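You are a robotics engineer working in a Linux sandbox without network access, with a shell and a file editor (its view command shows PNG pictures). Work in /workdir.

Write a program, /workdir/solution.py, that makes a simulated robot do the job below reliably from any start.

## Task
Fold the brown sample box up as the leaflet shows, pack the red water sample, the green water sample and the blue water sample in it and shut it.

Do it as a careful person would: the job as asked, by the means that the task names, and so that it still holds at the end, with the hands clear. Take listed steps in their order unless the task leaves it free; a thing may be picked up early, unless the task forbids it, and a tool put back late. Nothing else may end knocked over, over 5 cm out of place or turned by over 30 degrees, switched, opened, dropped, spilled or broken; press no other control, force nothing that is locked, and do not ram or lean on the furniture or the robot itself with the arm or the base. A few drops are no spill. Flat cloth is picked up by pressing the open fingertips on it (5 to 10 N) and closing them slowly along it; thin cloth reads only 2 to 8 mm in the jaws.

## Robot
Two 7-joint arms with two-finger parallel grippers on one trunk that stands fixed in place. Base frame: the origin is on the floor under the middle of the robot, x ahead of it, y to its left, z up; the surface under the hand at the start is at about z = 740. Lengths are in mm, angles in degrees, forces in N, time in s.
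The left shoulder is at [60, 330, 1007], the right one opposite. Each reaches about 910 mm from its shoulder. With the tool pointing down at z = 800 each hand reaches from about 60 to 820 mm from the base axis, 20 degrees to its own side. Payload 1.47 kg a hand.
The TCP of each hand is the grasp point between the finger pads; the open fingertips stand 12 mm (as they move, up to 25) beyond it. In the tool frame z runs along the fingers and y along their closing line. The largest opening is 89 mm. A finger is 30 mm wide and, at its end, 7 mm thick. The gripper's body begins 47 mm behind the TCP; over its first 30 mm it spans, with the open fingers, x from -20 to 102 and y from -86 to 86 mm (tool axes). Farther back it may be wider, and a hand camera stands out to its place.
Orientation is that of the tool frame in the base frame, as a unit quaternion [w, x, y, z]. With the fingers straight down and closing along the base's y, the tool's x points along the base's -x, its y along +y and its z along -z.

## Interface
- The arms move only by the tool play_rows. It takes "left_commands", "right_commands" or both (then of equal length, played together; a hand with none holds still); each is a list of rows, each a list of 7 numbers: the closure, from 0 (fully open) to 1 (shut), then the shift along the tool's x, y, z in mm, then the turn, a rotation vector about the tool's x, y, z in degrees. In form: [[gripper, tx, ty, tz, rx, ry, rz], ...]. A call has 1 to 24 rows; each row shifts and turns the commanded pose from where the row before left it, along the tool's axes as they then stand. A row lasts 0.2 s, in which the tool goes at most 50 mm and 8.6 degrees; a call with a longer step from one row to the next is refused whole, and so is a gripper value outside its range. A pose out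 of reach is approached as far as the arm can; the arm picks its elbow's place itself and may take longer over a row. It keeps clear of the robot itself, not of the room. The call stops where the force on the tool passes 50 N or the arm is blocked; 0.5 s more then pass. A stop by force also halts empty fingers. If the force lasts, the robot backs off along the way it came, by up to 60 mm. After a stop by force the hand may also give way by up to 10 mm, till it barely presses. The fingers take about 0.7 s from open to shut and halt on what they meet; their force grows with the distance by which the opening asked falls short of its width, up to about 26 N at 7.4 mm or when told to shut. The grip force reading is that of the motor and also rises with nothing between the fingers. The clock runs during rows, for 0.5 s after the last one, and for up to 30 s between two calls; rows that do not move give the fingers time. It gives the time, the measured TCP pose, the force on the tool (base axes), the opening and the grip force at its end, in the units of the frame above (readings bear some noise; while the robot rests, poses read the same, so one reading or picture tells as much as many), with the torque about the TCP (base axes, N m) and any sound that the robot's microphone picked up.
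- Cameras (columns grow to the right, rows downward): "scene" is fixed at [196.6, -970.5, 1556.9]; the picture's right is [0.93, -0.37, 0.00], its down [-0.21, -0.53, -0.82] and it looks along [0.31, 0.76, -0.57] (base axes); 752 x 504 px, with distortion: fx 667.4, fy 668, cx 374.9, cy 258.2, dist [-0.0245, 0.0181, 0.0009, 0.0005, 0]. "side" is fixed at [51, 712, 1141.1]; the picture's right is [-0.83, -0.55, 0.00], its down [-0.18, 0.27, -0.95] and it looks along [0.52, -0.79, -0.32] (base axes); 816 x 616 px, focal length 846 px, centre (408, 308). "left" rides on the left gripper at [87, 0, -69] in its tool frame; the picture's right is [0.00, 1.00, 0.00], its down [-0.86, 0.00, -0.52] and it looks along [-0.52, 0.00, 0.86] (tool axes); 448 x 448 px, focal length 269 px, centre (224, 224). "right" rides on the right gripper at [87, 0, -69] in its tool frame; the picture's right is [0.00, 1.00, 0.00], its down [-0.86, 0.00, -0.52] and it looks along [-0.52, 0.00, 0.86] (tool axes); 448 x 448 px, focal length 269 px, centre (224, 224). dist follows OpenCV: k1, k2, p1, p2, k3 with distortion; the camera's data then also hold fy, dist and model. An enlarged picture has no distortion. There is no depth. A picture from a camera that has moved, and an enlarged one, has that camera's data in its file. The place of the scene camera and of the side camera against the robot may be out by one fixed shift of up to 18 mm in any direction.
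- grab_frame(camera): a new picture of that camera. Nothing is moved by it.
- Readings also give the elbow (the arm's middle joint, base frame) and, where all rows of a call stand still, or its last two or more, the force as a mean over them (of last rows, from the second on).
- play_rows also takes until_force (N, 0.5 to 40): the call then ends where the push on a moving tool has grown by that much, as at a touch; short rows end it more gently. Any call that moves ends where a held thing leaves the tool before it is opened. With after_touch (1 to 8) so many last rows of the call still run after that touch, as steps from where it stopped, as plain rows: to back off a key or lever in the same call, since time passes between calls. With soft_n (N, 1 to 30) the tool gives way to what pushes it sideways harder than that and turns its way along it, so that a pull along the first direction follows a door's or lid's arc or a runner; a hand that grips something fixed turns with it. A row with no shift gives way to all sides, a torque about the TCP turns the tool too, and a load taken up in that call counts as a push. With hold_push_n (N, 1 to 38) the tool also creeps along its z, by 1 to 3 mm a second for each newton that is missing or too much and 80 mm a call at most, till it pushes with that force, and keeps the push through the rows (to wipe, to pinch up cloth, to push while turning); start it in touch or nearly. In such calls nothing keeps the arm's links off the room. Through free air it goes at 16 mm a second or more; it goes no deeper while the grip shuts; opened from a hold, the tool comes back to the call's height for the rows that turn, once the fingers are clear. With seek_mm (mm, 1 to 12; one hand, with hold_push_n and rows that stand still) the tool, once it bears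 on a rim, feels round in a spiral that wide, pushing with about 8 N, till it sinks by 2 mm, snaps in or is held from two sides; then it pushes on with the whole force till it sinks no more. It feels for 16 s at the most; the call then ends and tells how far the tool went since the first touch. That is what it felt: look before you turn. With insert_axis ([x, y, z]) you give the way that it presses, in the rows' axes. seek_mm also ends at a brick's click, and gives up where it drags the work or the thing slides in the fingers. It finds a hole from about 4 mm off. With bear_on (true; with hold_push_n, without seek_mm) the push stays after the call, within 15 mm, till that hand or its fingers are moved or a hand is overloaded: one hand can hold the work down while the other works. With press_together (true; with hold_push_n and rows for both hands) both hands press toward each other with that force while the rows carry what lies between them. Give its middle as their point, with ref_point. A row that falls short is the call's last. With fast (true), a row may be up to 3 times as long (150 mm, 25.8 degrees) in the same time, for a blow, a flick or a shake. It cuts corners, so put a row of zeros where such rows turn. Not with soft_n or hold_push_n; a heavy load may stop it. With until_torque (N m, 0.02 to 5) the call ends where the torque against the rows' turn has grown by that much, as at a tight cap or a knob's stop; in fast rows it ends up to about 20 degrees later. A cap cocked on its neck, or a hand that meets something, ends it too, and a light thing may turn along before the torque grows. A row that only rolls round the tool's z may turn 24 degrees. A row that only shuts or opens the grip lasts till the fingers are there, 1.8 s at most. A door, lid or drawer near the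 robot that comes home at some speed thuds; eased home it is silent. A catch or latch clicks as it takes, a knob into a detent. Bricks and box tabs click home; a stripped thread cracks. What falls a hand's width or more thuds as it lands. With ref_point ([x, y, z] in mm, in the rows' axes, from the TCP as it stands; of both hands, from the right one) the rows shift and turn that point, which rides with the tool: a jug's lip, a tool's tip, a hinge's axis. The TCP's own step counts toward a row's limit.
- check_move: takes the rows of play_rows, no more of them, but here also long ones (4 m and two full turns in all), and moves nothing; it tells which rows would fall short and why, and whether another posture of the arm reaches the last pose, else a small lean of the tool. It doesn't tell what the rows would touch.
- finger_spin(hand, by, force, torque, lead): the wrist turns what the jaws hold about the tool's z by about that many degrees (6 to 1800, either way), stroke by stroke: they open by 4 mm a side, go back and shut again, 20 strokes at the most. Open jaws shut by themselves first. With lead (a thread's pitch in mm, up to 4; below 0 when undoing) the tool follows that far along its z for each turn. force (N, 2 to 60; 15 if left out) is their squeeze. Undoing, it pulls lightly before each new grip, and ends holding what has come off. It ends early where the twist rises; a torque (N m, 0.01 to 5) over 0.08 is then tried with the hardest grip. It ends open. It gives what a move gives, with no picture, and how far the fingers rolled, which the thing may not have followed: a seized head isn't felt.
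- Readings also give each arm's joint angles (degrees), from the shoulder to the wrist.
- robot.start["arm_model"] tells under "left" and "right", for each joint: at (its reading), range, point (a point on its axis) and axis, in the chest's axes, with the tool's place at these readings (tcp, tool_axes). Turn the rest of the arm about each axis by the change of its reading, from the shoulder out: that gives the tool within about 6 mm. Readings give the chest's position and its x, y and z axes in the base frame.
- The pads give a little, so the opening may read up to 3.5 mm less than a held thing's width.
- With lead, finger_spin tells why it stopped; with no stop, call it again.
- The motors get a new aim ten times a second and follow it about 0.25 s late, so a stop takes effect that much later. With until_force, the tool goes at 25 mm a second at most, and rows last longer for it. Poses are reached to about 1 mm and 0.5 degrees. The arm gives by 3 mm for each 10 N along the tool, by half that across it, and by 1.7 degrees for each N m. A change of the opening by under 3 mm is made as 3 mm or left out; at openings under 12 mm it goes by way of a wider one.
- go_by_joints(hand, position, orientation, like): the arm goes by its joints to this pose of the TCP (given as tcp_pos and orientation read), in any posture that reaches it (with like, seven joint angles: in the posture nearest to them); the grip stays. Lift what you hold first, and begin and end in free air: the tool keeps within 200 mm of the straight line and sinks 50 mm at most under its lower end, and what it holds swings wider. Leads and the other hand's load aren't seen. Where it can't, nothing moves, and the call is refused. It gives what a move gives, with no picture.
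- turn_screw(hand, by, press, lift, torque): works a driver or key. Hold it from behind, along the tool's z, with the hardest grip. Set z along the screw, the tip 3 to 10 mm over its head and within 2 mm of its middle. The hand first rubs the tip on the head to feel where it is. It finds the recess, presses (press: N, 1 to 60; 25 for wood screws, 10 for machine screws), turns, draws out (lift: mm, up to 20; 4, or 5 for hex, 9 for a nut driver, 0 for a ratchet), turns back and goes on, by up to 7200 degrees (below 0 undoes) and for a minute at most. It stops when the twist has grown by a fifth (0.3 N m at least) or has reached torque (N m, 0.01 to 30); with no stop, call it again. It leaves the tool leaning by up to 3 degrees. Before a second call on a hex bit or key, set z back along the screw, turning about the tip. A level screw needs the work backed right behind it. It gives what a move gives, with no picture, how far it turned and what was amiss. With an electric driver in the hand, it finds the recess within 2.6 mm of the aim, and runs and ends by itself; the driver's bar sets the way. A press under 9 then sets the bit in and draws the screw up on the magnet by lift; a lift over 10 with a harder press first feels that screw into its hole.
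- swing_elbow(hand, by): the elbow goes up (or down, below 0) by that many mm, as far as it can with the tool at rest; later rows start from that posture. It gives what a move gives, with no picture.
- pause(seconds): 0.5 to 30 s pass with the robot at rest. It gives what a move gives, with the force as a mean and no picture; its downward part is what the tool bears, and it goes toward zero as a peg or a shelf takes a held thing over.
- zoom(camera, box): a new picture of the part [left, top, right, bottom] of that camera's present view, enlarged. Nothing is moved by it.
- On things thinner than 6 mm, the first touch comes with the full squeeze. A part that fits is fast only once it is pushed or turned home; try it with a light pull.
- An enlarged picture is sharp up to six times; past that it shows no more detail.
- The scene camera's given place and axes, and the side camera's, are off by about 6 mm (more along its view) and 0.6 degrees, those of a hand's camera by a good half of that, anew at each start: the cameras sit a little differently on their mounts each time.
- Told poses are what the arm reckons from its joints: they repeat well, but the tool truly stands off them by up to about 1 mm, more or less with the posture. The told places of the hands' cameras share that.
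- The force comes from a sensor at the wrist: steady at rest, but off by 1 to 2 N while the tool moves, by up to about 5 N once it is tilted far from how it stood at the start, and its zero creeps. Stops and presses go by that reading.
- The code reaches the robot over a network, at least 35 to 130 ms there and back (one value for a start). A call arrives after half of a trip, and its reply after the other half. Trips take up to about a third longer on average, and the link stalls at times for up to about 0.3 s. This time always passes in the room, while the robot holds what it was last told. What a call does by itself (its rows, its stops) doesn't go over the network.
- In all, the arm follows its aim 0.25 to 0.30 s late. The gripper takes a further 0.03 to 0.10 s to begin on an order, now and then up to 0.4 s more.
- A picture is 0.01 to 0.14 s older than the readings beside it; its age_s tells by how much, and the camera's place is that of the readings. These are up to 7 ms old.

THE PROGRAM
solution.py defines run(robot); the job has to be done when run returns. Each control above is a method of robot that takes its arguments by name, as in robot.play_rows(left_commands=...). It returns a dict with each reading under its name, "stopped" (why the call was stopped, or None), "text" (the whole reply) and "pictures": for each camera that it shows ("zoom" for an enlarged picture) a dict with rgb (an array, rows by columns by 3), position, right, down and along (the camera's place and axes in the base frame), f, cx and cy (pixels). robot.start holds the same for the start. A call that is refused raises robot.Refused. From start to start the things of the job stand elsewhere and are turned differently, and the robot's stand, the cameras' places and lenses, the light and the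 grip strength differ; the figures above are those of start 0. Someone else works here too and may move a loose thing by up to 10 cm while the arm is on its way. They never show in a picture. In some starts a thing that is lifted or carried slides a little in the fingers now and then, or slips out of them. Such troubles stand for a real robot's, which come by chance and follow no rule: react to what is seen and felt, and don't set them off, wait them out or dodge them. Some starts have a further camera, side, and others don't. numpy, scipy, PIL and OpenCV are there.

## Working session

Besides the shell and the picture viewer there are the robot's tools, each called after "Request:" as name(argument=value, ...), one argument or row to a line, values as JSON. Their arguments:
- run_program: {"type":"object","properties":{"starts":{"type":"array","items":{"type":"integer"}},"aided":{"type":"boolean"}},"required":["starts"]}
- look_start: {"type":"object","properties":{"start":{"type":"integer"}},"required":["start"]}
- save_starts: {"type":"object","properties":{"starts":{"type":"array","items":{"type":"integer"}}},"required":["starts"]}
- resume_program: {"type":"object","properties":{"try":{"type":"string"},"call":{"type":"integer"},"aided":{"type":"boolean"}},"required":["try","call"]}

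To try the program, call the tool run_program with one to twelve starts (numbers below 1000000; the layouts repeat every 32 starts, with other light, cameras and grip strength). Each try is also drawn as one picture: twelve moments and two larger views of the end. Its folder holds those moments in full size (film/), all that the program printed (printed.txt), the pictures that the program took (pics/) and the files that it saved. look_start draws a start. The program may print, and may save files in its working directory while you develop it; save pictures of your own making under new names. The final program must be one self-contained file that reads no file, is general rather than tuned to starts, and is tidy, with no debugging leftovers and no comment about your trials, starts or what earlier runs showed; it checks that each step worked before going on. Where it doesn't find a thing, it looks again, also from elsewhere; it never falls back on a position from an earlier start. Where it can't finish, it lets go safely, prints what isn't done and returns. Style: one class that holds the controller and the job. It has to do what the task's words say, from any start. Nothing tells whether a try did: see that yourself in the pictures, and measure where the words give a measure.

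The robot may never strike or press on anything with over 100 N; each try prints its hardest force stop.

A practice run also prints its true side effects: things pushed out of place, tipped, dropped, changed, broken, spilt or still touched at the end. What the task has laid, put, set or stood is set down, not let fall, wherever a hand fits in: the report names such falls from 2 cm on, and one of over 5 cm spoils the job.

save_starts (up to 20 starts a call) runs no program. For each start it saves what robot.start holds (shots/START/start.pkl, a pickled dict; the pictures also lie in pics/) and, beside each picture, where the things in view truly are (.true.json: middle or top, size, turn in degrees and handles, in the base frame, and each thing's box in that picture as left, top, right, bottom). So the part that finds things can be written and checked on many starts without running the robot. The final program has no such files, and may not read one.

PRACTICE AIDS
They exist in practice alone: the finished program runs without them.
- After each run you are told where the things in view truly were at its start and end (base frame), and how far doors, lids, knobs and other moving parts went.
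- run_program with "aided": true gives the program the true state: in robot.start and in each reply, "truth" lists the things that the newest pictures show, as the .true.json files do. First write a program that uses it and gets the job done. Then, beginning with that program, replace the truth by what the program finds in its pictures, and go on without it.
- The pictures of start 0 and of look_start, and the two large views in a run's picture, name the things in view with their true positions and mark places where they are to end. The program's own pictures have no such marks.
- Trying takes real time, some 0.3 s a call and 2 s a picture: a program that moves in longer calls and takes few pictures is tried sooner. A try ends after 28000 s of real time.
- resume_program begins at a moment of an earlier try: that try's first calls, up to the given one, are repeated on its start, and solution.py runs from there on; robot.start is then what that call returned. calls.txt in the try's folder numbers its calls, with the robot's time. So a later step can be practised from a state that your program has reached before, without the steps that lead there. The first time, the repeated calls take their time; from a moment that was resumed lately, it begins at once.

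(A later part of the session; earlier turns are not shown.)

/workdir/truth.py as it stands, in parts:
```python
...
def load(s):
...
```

```bash
cd /workdir; ls; cat src/00_head.py; cat src/10_arms.py
```

```text
dev
last.sh
mk.sh
pics
runs
shots
solution.py
src
start0
truth.py
"""Folds the sample box, packs the three water samples and shuts it.

Box frame: origin on the table under the middle of the box's floor, x across the blank, y towards the lid, z up.
Lengths are in mm, angles in degrees, forces in N.
"""
import itertools

import cv2
import numpy as np
from scipy import ndimage, optimize
from scipy.spatial.transform import Rotation

HANDS = ("left", "right")
UP = np.array([0.0, 0.0, 1.0])
FULL_OPEN = 88.9
GIVE_ACROSS, GIVE_ALONG = 0.53, 0.3  # mm that a fingertip yields per newton

CARD = 2.6
HALF_X, HALF_Y, WALL = 81.5, 66.5, 43.0
EAR_HINGE = 63.3
LID_HALF, LID_HINGE, FLAP_HINGE = 77.0, 109.6, 232.6
WING, FLAP = 35.0, 34.4


class Trouble(Exception):
    """A step that could not be completed."""


def vec(*values):
    return np.array(values, float)


def unit(v):
    return np.asarray(v, float) / np.linalg.norm(v)


def sin(angle):
    return np.sin(np.radians(angle))


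def cos(angle):
    return np.cos(np.radians(angle))


def wrap(angle):
    return (angle + 180.0) % 360.0 - 180.0


def heading(v):
    return float(np.degrees(np.arctan2(v[1], v[0])))


def level(angle):
    return vec(cos(angle), sin(angle), 0.0)


def turn(rotvec):
    return Rotation.from_rotvec(rotvec, degrees=True).as_matrix()


def turn_of(matrix):
    return Rotation.from_matrix(matrix).as_rotvec(degrees=True)


def tool_axes(spin, lean=(0.0, 0.0, 0.0)):
    """Fingers down with the camera towards the heading `spin`, then the wrist leant along the level vector `lean`."""
    x = level(spin)
    return turn(np.cross(UP, lean)) @ np.column_stack([x, np.cross(-UP, x), -UP])


def spin_and_lean(axes):
    side = np.cross(UP, -axes[:, 2])
    size = np.linalg.norm(side)
    tilt = side / size * np.degrees(np.arctan2(size, -axes[2, 2])) if size > 1e-9 else np.zeros(3)
    return heading(turn(-tilt) @ axes[:, 0]), np.cross(tilt, UP)


def tip_reach(opening):
    """How far the fingertips stand beyond the TCP: the fingers swing on 55 mm links."""
    return np.sqrt(55.0 ** 2 - (opening / 2 - 9.0) ** 2) - 30.0


def grip_pose(point, axes, opening, towards=None):
    """The pose that brings the middle between the tips to `point`, or the pad's end of the finger lying `towards`."""
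    offset = axes[:, 2] * tip_reach(opening)
    if towards is not None:
        offset = offset + axes[:, 1] * np.sign(axes[:, 1] @ towards) * opening / 2
    return point - offset, axes, opening


def hand_balls(opening):
    """Balls (x, y, z, radius) in the tool frame that cover the hand."""
    half, tip = opening / 2, tip_reach(opening)
    balls = [(87, 0, -76, 21), (60, 0, -100, 10), (-50, 0, -112, 27), (0, 0, -66, 22), (0, 0, -135, 42),
             (0, 0, -170, 43), (0, 0, -210, 45), (0, 0, -250, 47)]
    for s in (-1, 1):
        balls += [(x, s * (half + 4), tip - 6, 6) for x in (-9, 0, 9)]
        balls += [(x, s * (half + 7), tip - back, 8) for x in (-7, 7) for back in (16, 29)]
        balls += [(0, s * (half + 12), tip - 44, 14), (0, s * (half + 26), tip - 59, 13),
                  (0, s * (44 + 0.66 * half), -50 - 0.2 * half, 13), (0, s * 31, -68, 24), (0, s * 22, -102, 33)]
    return np.array(balls, float)


def gap_between(a, b):
    return float((np.linalg.norm(a[:, None, :3] - b[None, :, :3], axis=2) - a[:, None, 3] - b[None, :, 3]).min())


class BoxPacker:
    """The controller of both arms, and the job."""

    # ---- Arm control. A pose is (TCP, tool axes, opening). ----

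    def init_arms(self):
        self.reading = self.robot.start
        self.aim = {hand: self.pose(hand) for hand in HANDS}
        self.chest = vec(*self.reading["chest position"]), np.array(self.reading["chest axes"], float).T
        self.bearing = set()

    def pose(self, hand):
        w, x, y, z = self.reading[hand + "_orientation"]
        return (vec(*self.reading[hand + "_tcp_pos"]), Rotation.from_quat([x, y, z, w]).as_matrix(),
                float(np.clip(self.reading[hand + "_grip_width"], 0.0, FULL_OPEN)))

    def force(self, hand):
        return vec(*self.reading[hand + "_ft_force"])

    def joints(self, hand):
        return vec(*self.reading[hand + "_joint angles"])

    def resync(self, hand):
        self.aim[hand] = self.pose(hand)[:2] + (self.aim[hand][2],)

    def play(self, tracks, **options):
        """Plays one pose per row for each hand; returns why it was stopped, or None."""
        count = max(map(len, tracks.values()))
        for first in range(0, count, 24):
            commands = {}
            for hand, track in tracks.items():
                rows = []
                for pose in (list(track) + [track[-1]] * (count - len(track)))[first:first + 24]:
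                    point, axes, _ = self.aim[hand]
                    closure = np.clip(1 - pose[2] / FULL_OPEN, 0, 1)
                    rows.append([float(v) for v in (closure, *(axes.T @ (pose[0] - point)), *turn_of(axes.T @ pose[1]))])
                    self.aim[hand] = pose
                commands[hand + "_commands"] = rows
            self.reading = self.robot.play_rows(**commands, **options)
            if self.reading["stopped"]:
                for hand in tracks:
                    self.resync(hand)
                return self.reading["stopped"]
        return None

    @staticmethod
    def between(start, goals, step=45.0, degrees=8.0):
        """Rows along straight lines from `start` through the goals."""
        track = []
        for goal in goals:
            shift, rotation = goal[0] - start[0], turn_of(start[1].T @ goal[1])
            count = int(np.ceil(max(np.linalg.norm(shift) / step, np.linalg.norm(rotation) / degrees, 1)))
            for k in np.arange(1, count + 1) / count:
                track.append((start[0] + k * shift, start[1] @ turn(k * rotation), start[2] + k * (goal[2] - start[2])))
            start = goal
        return track

    def move(self, hand, goals, step=45.0, **options):
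        return self.play({hand: self.between(self.aim[hand], goals, step)}, **options)

    def shifted(self, hand, shift):
        point, axes, opening = self.aim[hand]
        return point + shift, axes, opening

    def set_opening(self, hand, opening):
        self.play({hand: [self.aim[hand][:2] + (opening,)]})

    def wait(self, seconds):
        self.reading = self.robot.pause(seconds=seconds)

    def touch(self, hand, shift, force=3.0, step=2.0):
        """Moves by up to `shift` until something is felt; tells whether it was."""
        return self.move(hand, [self.shifted(hand, shift)], step, until_force=force) is not None

    def bear_down(self, hand, force):
        """Presses straight down from just above a surface and keeps pressing."""
        down = [float(v) for v in -self.aim[hand][1][2]]
        for _ in range(3):
            self.play({hand: [self.aim[hand]] * 5}, hold_push_n=force, bear_on=True, insert_axis=down)
            self.resync(hand)
            self.aim[hand] = self.shifted(hand, -UP * GIVE_ALONG * self.force(hand)[2])
            self.bearing.add(hand)
            if self.force(hand)[2] > 0.7 * force:
                return
        raise Trouble("the holding hand finds nothing to press on")

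    def settle(self, hands):
        """In free air the readings show the true commanded pose; tells whether that is where it was meant to be."""
        there = True
        for hand in hands:
            (point, axes, _), (aim, aim_axes, _) = self.pose(hand), self.aim[hand]
            if np.linalg.norm(point - aim) > 1.5 or np.linalg.norm(turn_of(axes.T @ aim_axes)) > 0.8:
                self.resync(hand)
                there = False
        return there

    # ---- Kinematics, for choosing how to hold the hands. ----

    def forward(self, hand, joints):
        """TCP, tool axes, joint points and joint axes for a batch of joint angles."""
        model = self.model[hand]
        count = len(joints)
        rotation, shift = np.tile(self.chest[1], (count, 1, 1)), np.tile(self.chest[0], (count, 1))
        points, axes = [], []
        for k in range(7):
            point, axis = vec(*model["point"][k]), unit(model["axis"][k])
            points.append(rotation @ point + shift)
            axes.append(rotation @ axis)
            rotation = rotation @ turn(np.outer(joints[:, k] - model["at"][k], axis))
            shift = points[-1] - rotation @ point
        return (rotation @ vec(*model["tcp"]) + shift, rotation @ np.array(model["tool_axes"]).T,
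                np.stack(points, 1), np.stack(axes, 1))

    def inverse(self, hand, poses):
        """Elbow-up joint angles for each pose, the joint points, and a margin that is negative out of reach."""
        goal, goal_axes = np.array([p[0] for p in poses]), np.array([p[1] for p in poses])
        model = self.model[hand]
        shoulder = self.chest[0] + self.chest[1] @ model["point"][0]
        sense = np.sign(model["axis"][0][2])
        wrist = goal - 247.0 * goal_axes[:, :, 2] - shoulder
        bearing = np.degrees(np.arctan2(wrist[:, 1], wrist[:, 0]))
        joints = np.tile(vec(0, 10, 0, 110, 0, 60, 0), (len(poses), 1))
        joints[:, 0] = sense * bearing
        seed_axes = self.forward(hand, joints)[1]
        roll = np.einsum("nij,ni->nj", seed_axes, goal_axes[:, :, 0])
        joints[:, 6] = sense * np.degrees(np.arctan2(roll[:, 1], roll[:, 0]))
        free = [0, 1, 3, 4, 5, 6]
        for _ in range(18):
            tcp, axes, points, joint_axes = self.forward(hand, joints)
            error = np.hstack([goal - tcp, 200 * np.radians(turn_of(goal_axes @ axes.transpose(0, 2, 1)))])
            jacobian = np.concatenate([np.cross(joint_axes, tcp[:, None] - points), 200 * joint_axes], 2)[:, free]
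            normal = jacobian @ jacobian.transpose(0, 2, 1) + 100.0 * np.eye(6)
            change = np.degrees(np.linalg.solve(normal, jacobian @ error[:, :, None])[:, :, 0])
            joints[:, free] += change / np.maximum(1, np.abs(change).max(1, keepdims=True) / 25)
        joints[:, 6] = wrap(joints[:, 6])
        limits = np.array(model["range"])
        margin = np.minimum(joints - limits[:, 0], limits[:, 1] - joints).min(1)
        margin = np.minimum(margin, 636.0 - np.linalg.norm(points[:, 5] - points[:, 1], axis=1))
        miss = np.linalg.norm(error, axis=1)
        return joints, points, np.where(miss > 3, -10 - miss, margin)

    @staticmethod
    def arm_balls(pose, points=None):
        """Balls in the base frame that cover the hand and, given the joint points, the forearm."""
        balls = hand_balls(pose[2])
        balls[:, :3] = balls[:, :3] @ pose[1].T + pose[0]
        if points is None:
            return balls
        forearm = [(*(points[5] + k * (points[3] - points[5])), 55.0) for k in np.linspace(0, 1, 6)]
        return np.vstack([balls, forearm])

    def rate(self, hand, options, obstacles=None):
        """For each option (a list of poses): its margin to the joints' limits and to obstacles, and the balls swept."""
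        joints, points, margins = self.inverse(hand, [pose for option in options for pose in option])
        rated, first = [], 0
        for option in options:
            part = slice(first, first + len(option))
            first += len(option)
            margin = margins[part].min() if np.ptp(joints[part, 6]) < 200 else -10.0
            balls = np.vstack([self.arm_balls(pose, p) for pose, p in zip(option, points[part])])
            margin = min(margin, self.room_gap(balls))
            if obstacles is not None and margin > 0:
                margin = min(margin, 4 * gap_between(balls, obstacles))
            rated.append((margin, balls))
        return rated

    def effort(self, hand, pose):
        """A small cost for turning the wrist from where it is."""
        return 0.02 * abs(self.inverse(hand, [pose])[0][0, 6] - self.joints(hand)[6])

    def choose_pair(self, work_options, hold_options, obstacles=None):
        """The best (margin, working hand, index of its option, holding hand, index of its option)."""
        best = (-np.inf,)
        for worker, holder in (HANDS, HANDS[::-1]):
            works = self.rate(worker, work_options)
            if max(margin for margin, _ in works) <= 0:
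                continue
            holds = self.rate(holder, hold_options, obstacles)
            efforts = 0.02 * np.abs(self.inverse(holder, [o[0] for o in hold_options])[0][:, 6] - self.joints(holder)[6])
            for i, (work_margin, work_balls) in enumerate(works):
                if work_margin <= 0:
                    continue
                effort = self.effort(worker, work_options[i][0])
                for j, (hold_margin, hold_balls) in enumerate(holds):
                    bonus = -effort - efforts[j]
                    margin = min(work_margin, hold_margin, 30.0)
                    if margin > 0 and margin + bonus > best[0]:
                        margin = min(margin, gap_between(work_balls, hold_balls))
                        if margin > 0 and margin + bonus > best[0]:
                            best = (margin + bonus, worker, i, holder, j)
        return best if len(best) > 1 else None

    # ---- Travel through free air. ----

    def raised(self, pose, height):
        """The pose lifted until no part of the hand is lower than `height` over the table."""
        balls = self.arm_balls(pose)
        lift = self.table + height - (balls[:, 2] - balls[:, 3]).min()
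        return pose[0] + UP * max(lift, 0.0), pose[1], pose[2]

    def flight(self, hand, stops, step, degrees):
        """Rows through the stops, the wrist turning the way round that its last joint allows."""
        rolls = self.inverse(hand, stops)[0][:, 6]
        rolls[0] += 360 * np.round((self.joints(hand)[6] - rolls[0]) / 360)
        sense = -np.sign(self.model[hand]["axis"][0][2])
        track = []
        for a, b, roll in zip(stops, stops[1:], np.diff(rolls)):
            (spin, lean), (end_spin, end_lean) = spin_and_lean(a[1]), spin_and_lean(b[1])
            change = sense * roll + wrap(end_spin - spin - sense * roll)
            rotation = abs(change) + np.linalg.norm(end_lean - lean)
            count = int(np.ceil(max(np.linalg.norm(b[0] - a[0]) / step, rotation / degrees, 1)))
            for k in np.arange(1, count + 1) / count:
                track.append((a[0] + k * (b[0] - a[0]), tool_axes(spin + k * change, lean + k * (end_lean - lean)), b[2]))
        return track

    def rest_pose(self, hand, like=None):
        side = 1 if hand == "left" else -1
        like = like or self.aim[hand]
        point = vec(370, side * 250, self.table + 230)
        bearing = heading(point - vec(60, side * 330, 0))
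        spin = bearing + np.clip(wrap(spin_and_lean(like[1])[0] - bearing), -140, 140)
        return point, tool_axes(spin), like[2]

    def lift_off(self, hands, height):
        """Lifts the hands straight up."""
        tracks = {}
        for hand in hands:
            goal = self.raised(self.aim[hand], height)
            if goal[0][2] > self.aim[hand][0][2] + 1:
                ease = [self.shifted(hand, 12 * UP)] if hand in self.bearing else []
                tracks[hand] = self.between(self.aim[hand], ease + [goal])
        if tracks:
            self.play(tracks)
            self.bearing -= set(tracks)
            self.settle(tracks)

    def travel(self, goals, height=75.0, gentle=False):
        """Brings the hands over their goals, at least `height` above the table all the way."""
        self.lift_off(goals, height)
        goals = {hand: self.raised(goal, height) for hand, goal in goals.items()}
        step, degrees = (35.0, 8.0) if gentle else (60.0, 17.0)
        for _ in range(3):
            ways = {}
            for hand in HANDS:
                start = self.aim[hand]
                if hand in goals:
                    goal = goals[hand]
                    detour = self.rest_pose(hand, goal)
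                    aside = detour[0], start[1], start[2]
                    routes = [[start, goal], [start, detour, goal], [start, aside, detour, goal]]
                    ways[hand] = [self.flight(hand, route, step, degrees) for route in routes]
                    ways[hand] = [[self.raised(pose, height) for pose in way] for way in ways[hand]]
                    ways[hand] += [[start] * delay + way for way in ways[hand] for delay in (4, 10)]
                else:
                    ways[hand] = [[start]]
            best = None
            for left, right in sorted(itertools.product(ways["left"], ways["right"]), key=lambda p: max(map(len, p))):
                gap = self.flight_gap(left, right)
                if best is None or gap > best[0] + 1:
                    best = gap, {"left": left, "right": right}
                if gap > 15:
                    break
            self.play({hand: best[1][hand] for hand in goals}, **({} if gentle else {"fast": True}))
            if self.settle(goals):
                return
        raise Trouble("a hand does not get to its place")

    def flight_gap(self, left, right):
        gap = np.inf
        for k in range(max(len(left), len(right))):
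            a, b = (self.arm_balls(track[min(k, len(track) - 1)]) for track in (left, right))
            gap = min(gap, gap_between(a, b), self.room_gap(a), self.room_gap(b))
        return gap
```

```bash
cd /workdir; cat dev/base.py; cat mk.sh last.sh; cat dev/vis.py; cat truth.py; cat solution.py | tail -80; ls runs
```

```text
import numpy as np, cv2, json, pickle
from scipy.spatial.transform import Rotation as Rot, Slerp
from PIL import Image
np.set_printoptions(precision=1,suppress=True,linewidth=200)
A=np.array
def unit(v):
    v=A(v,float); return v/np.linalg.norm(v)
def rz(a): return Rot.from_euler('z',a,degrees=True).as_matrix()
def rv(axis,a): return Rot.from_rotvec(unit(axis)*a,degrees=True).as_matrix()
def q2m(q): return Rot.from_quat([q[1],q[2],q[3],q[0]]).as_matrix()
def m2q(R):
    q=Rot.from_matrix(R).as_quat(); return [float(q[3]),float(q[0]),float(q[1]),float(q[2])]
def frame(z,x):
    z=unit(z); x=A(x,float); x=unit(x-z*(x@z)); return np.c_[x,np.cross(z,x),z]
HANDS=('left','right')
class Dev:
    def __init__(s,robot):
        s.r=robot; s.last=robot.start; s.n=0
        s.cmd={}; s.g={}; s.th={}; s.cams=dict(robot.start.get('pictures',{}))
        for h in HANDS:
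            s.cmd[h]=s.pose(h); s.g[h]=float(np.clip(1-s.last[h+'_grip_width']/88.7,0,1))
            if s.g[h]>0.97: s.g[h]=1.0
            if s.g[h]<0.02: s.g[h]=0.0
        s.note(robot.start)
    def note(s,r):
        t=r.get('truth')
        if t:
            if isinstance(t,dict): t=t.get('things',[])
            for x in t: s.th[x['name'].replace('brown sample box','').strip() or 'box']=x
            s.fresh=[x['name'].replace('brown sample box','').strip() or 'box' for x in t]
    def pose(s,h): return A(s.last[h+'_tcp_pos'],float), q2m(s.last[h+'_orientation'])
    def force(s,h): return A(s.last[h+'_ft_force'],float)
    def took(s,r):
        if 'left_tcp_pos' in r: s.last=r
        s.note(r); return r
    def play(s,paths,**kw):
        """paths: hand -> list of (p,R,g)"""
        n=max(len(v) for v in paths.values())
        for i0 in range(0,n,24):
            args={}
            for h,path in paths.items():
                path=list(path)+[path[-1]]*(n-len(path))
                p,R=s.cmd[h]; rows=[]
                for (p2,R2,g) in path[i0:i0+24]:
                    rows.append([float(g)]+[float(x) for x in R.T@(p2-p)]+[float(x) for x in Rot.from_matrix(R.T@R2).as_rotvec(degrees=True)])
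                    p,R=p2,R2; s.g[h]=g
                s.cmd[h]=(p,R); args[h+'_commands']=rows
            r=s.took(s.r.play_rows(**args,**kw))
            if r['stopped']:
                print('STOPPED',r['stopped'][:90])
                for h in paths: s.cmd[h]=s.pose(h)
                return r
        return r
    def seg(s,a,b,g,step=45,turn=8,nmin=1):
        (p,R),(p2,R2)=a,b
        w=Rot.from_matrix(R.T@R2).as_rotvec(degrees=True)
        n=max(nmin,int(np.ceil(np.linalg.norm(p2-p)/step)),int(np.ceil(np.linalg.norm(w)/turn)))
        return [(p+(p2-p)*k/n,R@Rot.from_rotvec(w*k/n,degrees=True).as_matrix(),g) for k in range(1,n+1)]
    def path(s,h,wps,g=None,step=45,turn=8):
        g=s.g[h] if g is None else g
        a=s.cmd[h]; out=[]
        for w in wps:
            b=(A(w[0],float),a[1] if w[1] is None else w[1])
            if len(w)>2: g=w[2]
            out+=s.seg(a,b,g,step,turn); a=b
        return out
    def go(s,h,p,R=None,g=None,step=45,turn=8,**kw):
        return s.play({h:s.path(h,[(p,R)],g,step,turn)},**kw)
    def grip(s,h,g):
        return s.play({h:[(*s.cmd[h],g)]})
    def pic(s,cam,name=None):
        r=s.r.grab_frame(camera=cam); s.note(r); return r['pictures'][cam]
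    def zoom(s,cam,box):
        r=s.r.zoom(camera=cam,box=[int(x) for x in box]); s.note(r); return r['pictures']['zoom']
    def zoomat(s,cam,P,size):
        if cam in HANDS:
            p,R=s.pose(cam); c=dict(position=p+R@A([87,0,-69.]),right=R[:,1],down=R@A([-0.857,0,-0.515]),along=R@A([-0.515,0,0.857]),f=268.8,cx=224,cy=224,rgb=np.zeros((448,448)))
        else:
            if cam not in s.cams: s.cams[cam]=s.pic(cam)
            c=s.cams[cam]
        d=A(P,float)-A(c['position']); z=d@A(c['along'])
        u=c['cx']+c['f']*(d@A(c['right']))/z; v=c['cy']+c['f']*(d@A(c['down']))/z
        H,W=c['rgb'].shape[:2]; w=size*c['f']/z/2; hh=w*H/W
        return s.zoom(cam,[max(0,u-w),max(0,v-hh),min(W,u+w),min(H,v+hh)])
    def st(s,tag=''):
        o=f"{tag} t={s.last['time_s']}"
        for h in HANDS:
            o+=f" | {h[0]} p={s.pose(h)[0]} e={np.linalg.norm(s.pose(h)[0]-s.cmd[h][0]):.1f} F={s.force(h)}"
        print(o)
    def ang(s,tag=''):
        print(tag,'box',s.th['box']['centre'],s.th['box']['yaw'],s.th['box'].get('tilt'),{k.replace('left ','L').replace('right ','R'):s.th[k]['now'] for k in sorted(s.fresh) if 'now' in s.th[k] and abs(s.th[k]['now'])>0.5})
#!/bin/bash
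cat dev/base.py "$@" > solution.py
#!/bin/bash
# montage of the pictures of the last run
d=$(ls -d runs/* | sort | tail -1); echo $d
python3 dev/mont.py ${1:-3} ${2:-600} $(ls $d/pics/*.png | grep -v /000_ | grep "${3:-.}" | tail -${4:-12})
import numpy as np, cv2, json
from PIL import Image
A=np.array
def loadpic(p):
    p=p.replace('.png','')
    c=json.load(open(p+'.json')); c['rgb']=A(Image.open(p+'.png').convert('RGB')); return c
def project(c,P):
    d=A(P,float)-A(c['position']); z=d@A(c['along']); x=d@A(c['right'])/z; y=d@A(c['down'])/z
    if 'dist' in c and c['dist'] is not None:
        k1,k2,p1,p2,k3=c['dist']; r=x*x+y*y; k=1+k1*r+k2*r*r+k3*r**3
        x,y=x*k+2*p1*x*y+p2*(r+2*x*x),y*k+p1*(r+2*y*y)+2*p2*x*y
    u=c['cx']+c['f']*x; v=c['cy']+c.get('fy',c['f'])*y
    return np.stack([np.where(z>1,u,-1e4),np.where(z>1,v,-1e4)],-1)
def rect(c,org,yaw,xr,yr,res,z):
    xs=np.arange(xr[0],xr[1],res); ys=np.arange(yr[1],yr[0],-res)
    X,Y=np.meshgrid(xs,ys); a=np.radians(yaw)
    P=np.stack([org[0]+X*np.cos(a)-Y*np.sin(a),org[1]+X*np.sin(a)+Y*np.cos(a),X*0+z],-1)
    uv=project(c,P).astype(np.float32)-0.5
    return cv2.remap(c['rgb'],uv[...,0],uv[...,1],cv2.INTER_CUBIC)
import json,pickle,os
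def load(s):
    th={}
    for c in ['scene','left','right','side']:
        p=f'/workdir/shots/{s}/pics/000_{c}.true.json'
        if os.path.exists(p):
            for t in json.load(open(p))['things']: th[t['name']]=t
    d=pickle.load(open(f'/workdir/shots/{s}/start.pkl','rb'))
    return d,th
            if isinstance(t,dict): t=t.get('things',[])
            for x in t: s.th[x['name'].replace('brown sample box','').strip() or 'box']=x
            s.fresh=[x['name'].replace('brown sample box','').strip() or 'box' for x in t]
    def pose(s,h): return A(s.last[h+'_tcp_pos'],float), q2m(s.last[h+'_orientation'])
    def force(s,h): return A(s.last[h+'_ft_force'],float)
    def took(s,r):
        if 'left_tcp_pos' in r: s.last=r
        s.note(r); return r
    def play(s,paths,**kw):
        """paths: hand -> list of (p,R,g)"""
        n=max(len(v) for v in paths.values())
        for i0 in range(0,n,24):
            args={}
            for h,path in paths.items():
                path=list(path)+[path[-1]]*(n-len(path))
                p,R=s.cmd[h]; rows=[]
                for (p2,R2,g) in path[i0:i0+24]:
                    rows.append([float(g)]+[float(x) for x in R.T@(p2-p)]+[float(x) for x in Rot.from_matrix(R.T@R2).as_rotvec(degrees=True)])
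                    p,R=p2,R2; s.g[h]=g
                s.cmd[h]=(p,R); args[h+'_commands']=rows
            r=s.took(s.r.play_rows(**args,**kw))
            if r['stopped']:
                print('STOPPED',r['stopped'][:90])
                for h in paths: s.cmd[h]=s.pose(h)
                return r
        return r
    def seg(s,a,b,g,step=45,turn=8,nmin=1):
        (p,R),(p2,R2)=a,b
        w=Rot.from_matrix(R.T@R2).as_rotvec(degrees=True)
        n=max(nmin,int(np.ceil(np.linalg.norm(p2-p)/step)),int(np.ceil(np.linalg.norm(w)/turn)))
        return [(p+(p2-p)*k/n,R@Rot.from_rotvec(w*k/n,degrees=True).as_matrix(),g) for k in range(1,n+1)]
    def path(s,h,wps,g=None,step=45,turn=8):
        g=s.g[h] if g is None else g
        a=s.cmd[h]; out=[]
        for w in wps:
            b=(A(w[0],float),a[1] if w[1] is None else w[1])
            if len(w)>2: g=w[2]
            out+=s.seg(a,b,g,step,turn); a=b
        return out
    def go(s,h,p,R=None,g=None,step=45,turn=8,**kw):
        return s.play({h:s.path(h,[(p,R)],g,step,turn)},**kw)
    def grip(s,h,g):
        return s.play({h:[(*s.cmd[h],g)]})
    def pic(s,cam,name=None):
        r=s.r.grab_frame(camera=cam); s.note(r); return r['pictures'][cam]
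    def zoom(s,cam,box):
        r=s.r.zoom(camera=cam,box=[int(x) for x in box]); s.note(r); return r['pictures']['zoom']
    def zoomat(s,cam,P,size):
        if cam in HANDS:
            p,R=s.pose(cam); c=dict(position=p+R@A([87,0,-69.]),right=R[:,1],down=R@A([-0.857,0,-0.515]),along=R@A([-0.515,0,0.857]),f=268.8,cx=224,cy=224,rgb=np.zeros((448,448)))
        else:
            if cam not in s.cams: s.cams[cam]=s.pic(cam)
            c=s.cams[cam]
        d=A(P,float)-A(c['position']); z=d@A(c['along'])
        u=c['cx']+c['f']*(d@A(c['right']))/z; v=c['cy']+c['f']*(d@A(c['down']))/z
        H,W=c['rgb'].shape[:2]; w=size*c['f']/z/2; hh=w*H/W
        return s.zoom(cam,[max(0,u-w),max(0,v-hh),min(W,u+w),min(H,v+hh)])
    def st(s,tag=''):
        o=f"{tag} t={s.last['time_s']}"
        for h in HANDS:
            o+=f" | {h[0]} p={s.pose(h)[0]} e={np.linalg.norm(s.pose(h)[0]-s.cmd[h][0]):.1f} F={s.force(h)}"
        print(o)
    def ang(s,tag=''):
        print(tag,'box',s.th['box']['centre'],s.th['box']['yaw'],s.th['box'].get('tilt'),{k.replace('left ','L').replace('right ','R'):s.th[k]['now'] for k in sorted(s.fresh) if 'now' in s.th[k] and abs(s.th[k]['now'])>0.5})
def run(robot):
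    d=Dev(robot)
    c=A([414,-51.5,740]); B=rz(-88)
    W=lambda x,y,z: c+B@A([x,y,z],float)
    Rl=d.pose('left')[1]
    tip=lambda x,z,R=Rl: W(x,0,z)-24.5*R[:,2]
    def look(t):
        d.pic('left'); d.ang(t)
    base=[(-85,30),(-68,28),(-56,20)]
    for pts,hold in ((base+[(-53,12)],0),(base+[(-53,12),(-53,5)],0),(base+[(-53,12),(-53,0)],0),(base+[(-53,12),(-53,-2)],15)):
        d.play({'left':d.path('left',[(tip(x,z),Rl) for x,z in pts],step=8)}); d.st()
        if hold: d.took(robot.pause(seconds=hold))
        look('held')
        d.play({'left':d.path('left',[(tip(x,z),Rl) for x,z in pts[::-1][1:]+[(-110,30)]],step=12)})
        look('free')
    d.took(robot.pause(seconds=5)); look('free5')
003_start6
004_start3
005_start3
006_start3
007_start3
008_start3
009_start3
011_start3
011_start35
011_start67
012_start35
012_start67
013_start67
014_start67
```

View /workdir/start0/pics/000_scene.png

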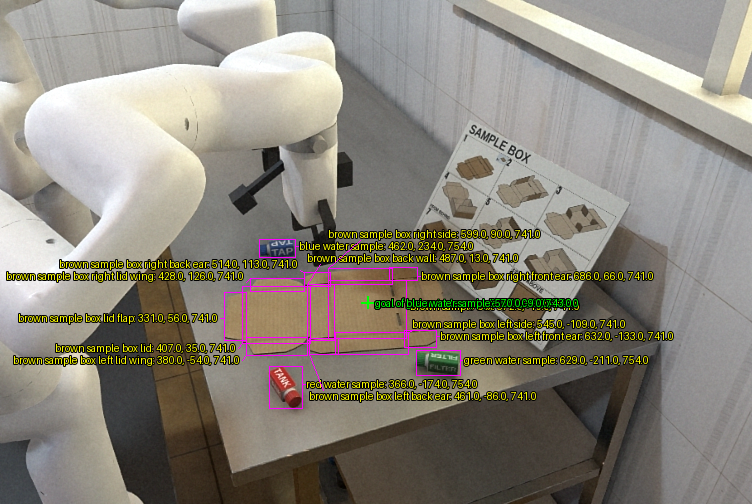

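```bash
cd /workdir; ls pics shots/3 shots/3/pics runs/014_start67 runs/014_start67/pics; python3 - <<'E'
import json
t=json.load(open('shots/3/pics/000_scene.true.json'))
print(t.keys())
for x in t['things']: print(x)
E
```

```text
pics:

runs/014_start67:
calls.txt
film
film.png
pics
printed.txt
solution.py

runs/014_start67/pics:
064_zoom.json
064_zoom.png
066_left.json
066_left.png
069_left.json
069_left.png
071_left.json
071_left.png
074_left.json
074_left.png
076_left.json
076_left.png
079_left.json
079_left.png
083_left.json
083_left.png
085_left.json
085_left.png
088_left.json
088_left.png

shots/3:
pics
start.pkl

shots/3/pics:
000_left.json
000_left.png
000_left.true.json
000_right.json
000_right.png
000_right.true.json
000_scene.json
000_scene.png
000_scene.true.json
000_side.json
000_side.png
000_side.true.json
dict_keys(['time_s', 'things'])
{'name': 'brown sample box', 'centre': [411.0, -29.0, 741.0], 'size': [163.0, 133.0, 3.0], 'yaw': -90.0, 'tilt': 0, 'foot_top_z': [740.0, 743.0], 'box': [399, 306, 501, 392]}
{'name': 'red water sample', 'centre': [525.0, -215.0, 754.0], 'size': [75.0, 28.0, 28.0], 'yaw': 37.0, 'tilt': 0, 'foot_top_z': [740.0, 768.0], 'box': [393, 248, 435, 272]}
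{'name': 'brown sample box inside', 'top': [412.0, -29.0, 743.0], 'size': [136.0, 96.0], 'yaw': -90.0}
{'name': 'green water sample', 'centre': [722.0, -172.0, 754.0], 'size': [75.0, 28.0, 28.0], 'yaw': 161.0, 'tilt': 0, 'foot_top_z': [740.0, 768.0], 'box': [289, 241, 327, 268]}
{'name': 'blue water sample', 'centre': [650.0, 210.0, 754.0], 'size': [75.0, 28.0, 28.0], 'yaw': 4.0, 'tilt': 0, 'foot_top_z': [740.0, 768.0], 'box': [222, 401, 279, 434]}
{'name': 'brown sample box right side', 'centre': [411.0, -132.0, 741.0], 'moves': 'turns', 'axis': [-1.0, 0.0, 0.0], 'pivot': [411.0, -110.0, 741.0], 'now': 0.0, 'shut_open': [90.0, 0.0], 'box': [426, 291, 503, 321]}
{'name': 'brown sample box right back ear', 'centre': [498.0, -132.0, 741.0], 'handles': [[516.0, -127.0, 741.0]], 'moves': 'turns', 'axis': [0.0, -1.0, 0.0], 'pivot': [474.0, -132.0, 741.0], 'now': 0.0, 'shut_open': [90.0, 0.0], 'box': [399, 288, 431, 306]}
{'name': 'brown sample box right front ear', 'centre': [320.0, -132.0, 741.0], 'handles': [[300.0, -127.0, 741.0]], 'moves': 'turns', 'axis': [0.0, 1.0, 0.0], 'pivot': [348.0, -132.0, 741.0], 'now': -0.0, 'shut_open': [90.0, 0.0], 'box': [499, 306, 534, 327]}
{'name': 'brown sample box left side', 'centre': [411.0, 74.0, 741.0], 'moves': 'turns', 'axis': [1.0, 0.0, 0.0], 'pivot': [411.0, 53.0, 741.0], 'now': 0.0, 'shut_open': [90.0, 0.0], 'box': [392, 371, 484, 413]}
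{'name': 'brown sample box left front ear', 'centre': [320.0, 74.0, 741.0], 'handles': [[300.0, 65.0, 741.0]], 'moves': 'turns', 'axis': [0.0, 1.0, 0.0], 'pivot': [348.0, 75.0, 741.0], 'now': -0.0, 'shut_open': [90.0, 0.0], 'box': [478, 392, 521, 418]}
{'name': 'brown sample box right lid wing', 'centre': [585.0, -122.0, 741.0], 'handles': [[594.0, -133.0, 741.0]], 'moves': 'turns', 'axis': [-1.0, 0.0, 0.0], 'pivot': [582.0, -106.0, 741.0], 'now': 0.0, 'shut_open': [90.0, 0.0], 'box': [338, 279, 397, 301]}
{'name': 'brown sample box left back ear', 'centre': [498.0, 74.0, 741.0], 'handles': [[516.0, 65.0, 741.0]], 'moves': 'turns', 'axis': [0.0, -1.0, 0.0], 'pivot': [474.0, 75.0, 741.0], 'now': 0.0, 'shut_open': [90.0, 0.0], 'box': [363, 365, 401, 392]}
{'name': 'brown sample box front wall', 'centre': [322.0, -29.0, 741.0], 'moves': 'turns', 'axis': [0.0, 1.0, 0.0], 'pivot': [344.0, -29.0, 741.0], 'now': -0.0, 'shut_open': [90.0, 0.0], 'box': [485, 320, 527, 399]}
{'name': 'brown sample box back wall', 'centre': [499.0, -29.0, 741.0], 'moves': 'turns', 'axis': [0.0, -1.0, 0.0], 'pivot': [477.0, -29.0, 741.0], 'now': -0.0, 'shut_open': [90.0, 0.0], 'box': [372, 301, 425, 372]}
{'name': 'brown sample box wall top', 'centre': [298.0, -29.0, 741.0], 'moves': 'turns', 'axis': [0.0, 1.0, 0.0], 'pivot': [301.0, -29.0, 741.0], 'now': -0.0, 'shut_open': [90.0, 0.0], 'box': [515, 327, 531, 398]}
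{'name': 'brown sample box inner wall', 'centre': [273.0, -29.0, 741.0], 'handles': [[260.0, -29.0, 741.0]], 'moves': 'turns', 'axis': [0.0, 1.0, 0.0], 'pivot': [294.0, -29.0, 741.0], 'now': -0.0, 'shut_open': [90.0, 0.0], 'box': [519, 328, 557, 403]}
```

```bash
cd /workdir
python3 - <<'E'
import pickle,json
d=pickle.load(open('/workdir/shots/3/start.pkl','rb'))
print(json.dumps(d['arm_model']))
print([k for k in d])
E
cat runs/014_start67/printed.txt | tail -30
```

```text
{"left": {"at": [60.63, -19.83, -21.38, 118.25, -7.21, 80.38, -138.39], "range": [[-175.0, 175.0], [-116.0, 118.0], [-175.0, 175.0], [-3.0, 181.0], [-175.0, 175.0], [-95.0, 178.0], [-175.0, 175.0]], "point": [[60.0, 330.0, 0.0], [60.0, 330.0, 0.0], [11.2, 416.6, 275.6], [50.5, 385.9, 292.2], [319.0, 160.4, 310.9], [319.0, 160.4, 310.9], [375.8, 109.9, 213.9]], "axis": [[0.0, 0.0, -1.0], [0.8714, 0.4905, 0.0], [0.1664, -0.2957, -0.9407], [0.6433, 0.7556, -0.1237], [-0.7371, 0.6549, 0.1669], [0.6642, 0.7476, 0.0], [-0.0001, 0.0001, 1.0]], "slides": [false, false, false, false, false, false, false], "tcp": [375.8, 109.9, 64.1], "tool_axes": [[-1.0, 0.0002, -0.0001], [0.0002, 1.0, -0.0001], [0.0001, -0.0001, -1.0]]}, "right": {"at": [79.24, -35.38, -47.6, 126.6, -25.82, 80.04, -137.74], "range": [[-175.0, 175.0], [-116.0, 118.0], [-175.0, 175.0], [-3.0, 181.0], [-175.0, 175.0], [-95.0, 178.0], [-175.0, 175.0]], "point": [[60.0, -330.0, 0.0], [60.0, -330.0, 0.0], [28.3, -496.7, 238.9], [71.8, -475.6, 259.4], [353.1, -265.6, 269.0], [353.1, -265.6, 269.0], [409.5, -214.6, 172.0]], "axis": [[0.0, 0.0, 1.0], [-0.9824, 0.1867, 0.0], [-0.1081, -0.5689, 0.8153], [-0.55, 0.7174, 0.4276], [0.7293, 0.662, -0.1727], [-0.6723, 0.7402, -0.0016], [0.0012, -0.001, -1.0]], "slides": [false, false, false, false, false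, false, false], "tcp": [409.7, -214.8, 22.2], "tool_axes": [[-1.0, 0.0002, -0.0012], [0.0002, 1.0, -0.001], [0.0012, -0.001, -1.0]]}}
['stopped', 'text', 'time_s', 'left_tcp_pos', 'left_orientation', 'left_ft_force', 'left_wrist_torque', 'left_grip_width', 'left_gripper_force', 'left_joint angles', 'left_elbow', 'right_tcp_pos', 'right_orientation', 'right_ft_force', 'right_wrist_torque', 'right_grip_width', 'right_gripper_force', 'right_joint angles', 'right_elbow', 'chest position', 'chest axes', 'pictures', 'arm_model']
 t=71.9 | l p=[412.6  16.8 779.7] e=7.4 F=[-5.2 15.5 19.3] | r p=[ 413.4 -105.2  764.4] e=0.4 F=[-2.3 -2.9 21.3]
held box [414.0, -52.0, 741.0] -88.0 0 {'Lback ear': -26.5, 'Lfront ear': -26.5, 'Lside': 147.0}
free box [414.0, -52.0, 741.0] -88.0 0 {'Lback ear': -12.7, 'Lfront ear': -12.7, 'Lside': 77.3}
 t=77.4 | l p=[412.8  15.  777. ] e=10.4 F=[-5.9 13.  26.6] | r p=[ 413.5 -105.2  764.4] e=0.5 F=[-1.9 -2.8 21.2]
held box [414.0, -52.0, 741.0] -88.0 0 {'Lback ear': -51.0, 'Lfront ear': -51.1, 'Lside': 154.0}
free box [414.0, -52.0, 741.0] -88.0 0 {'Lback ear': -33.6, 'Lfront ear': -33.6, 'Lside': 83.5}
 t=83.3 | l p=[412.4  11.9 773.5] e=11.4 F=[-6.4  8.4 28.3] | r p=[ 413.6 -105.2  764.4] e=0.6 F=[-1.4 -2.4 20.9]
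held box [414.0, -52.0, 741.0] -88.0 0 {'Lback ear': -78.9, 'Lfront ear': -78.8, 'Lside': 161.3}
free box [414.0, -52.0, 741.0] -88.0 0 {'Lback ear': -37.7, 'Lfront ear': -37.7, 'Lside': 88.1}
 t=89.3 | l p=[412.6  13.5 772.8] e=12.8 F=[-9.  12.3 35.7] | r p=[ 413.7 -105.2  764.4] e=0.6 F=[-2.  -2.5 23.1]
held box [415.0, -53.0, 741.0] -89.0 0 {'Lback ear': -78.9, 'Lfront ear': -78.9, 'Lside': 161.5}
free box [415.0, -53.0, 741.0] -89.0 0 {'Lback ear': -45.3, 'Lfront ear': -45.2, 'Lside': 96.7}
free5 box [415.0, -53.0, 741.0] -89.0 0 {'Lback ear': -45.3, 'Lfront ear': -45.2, 'Lside': 96.7}
```

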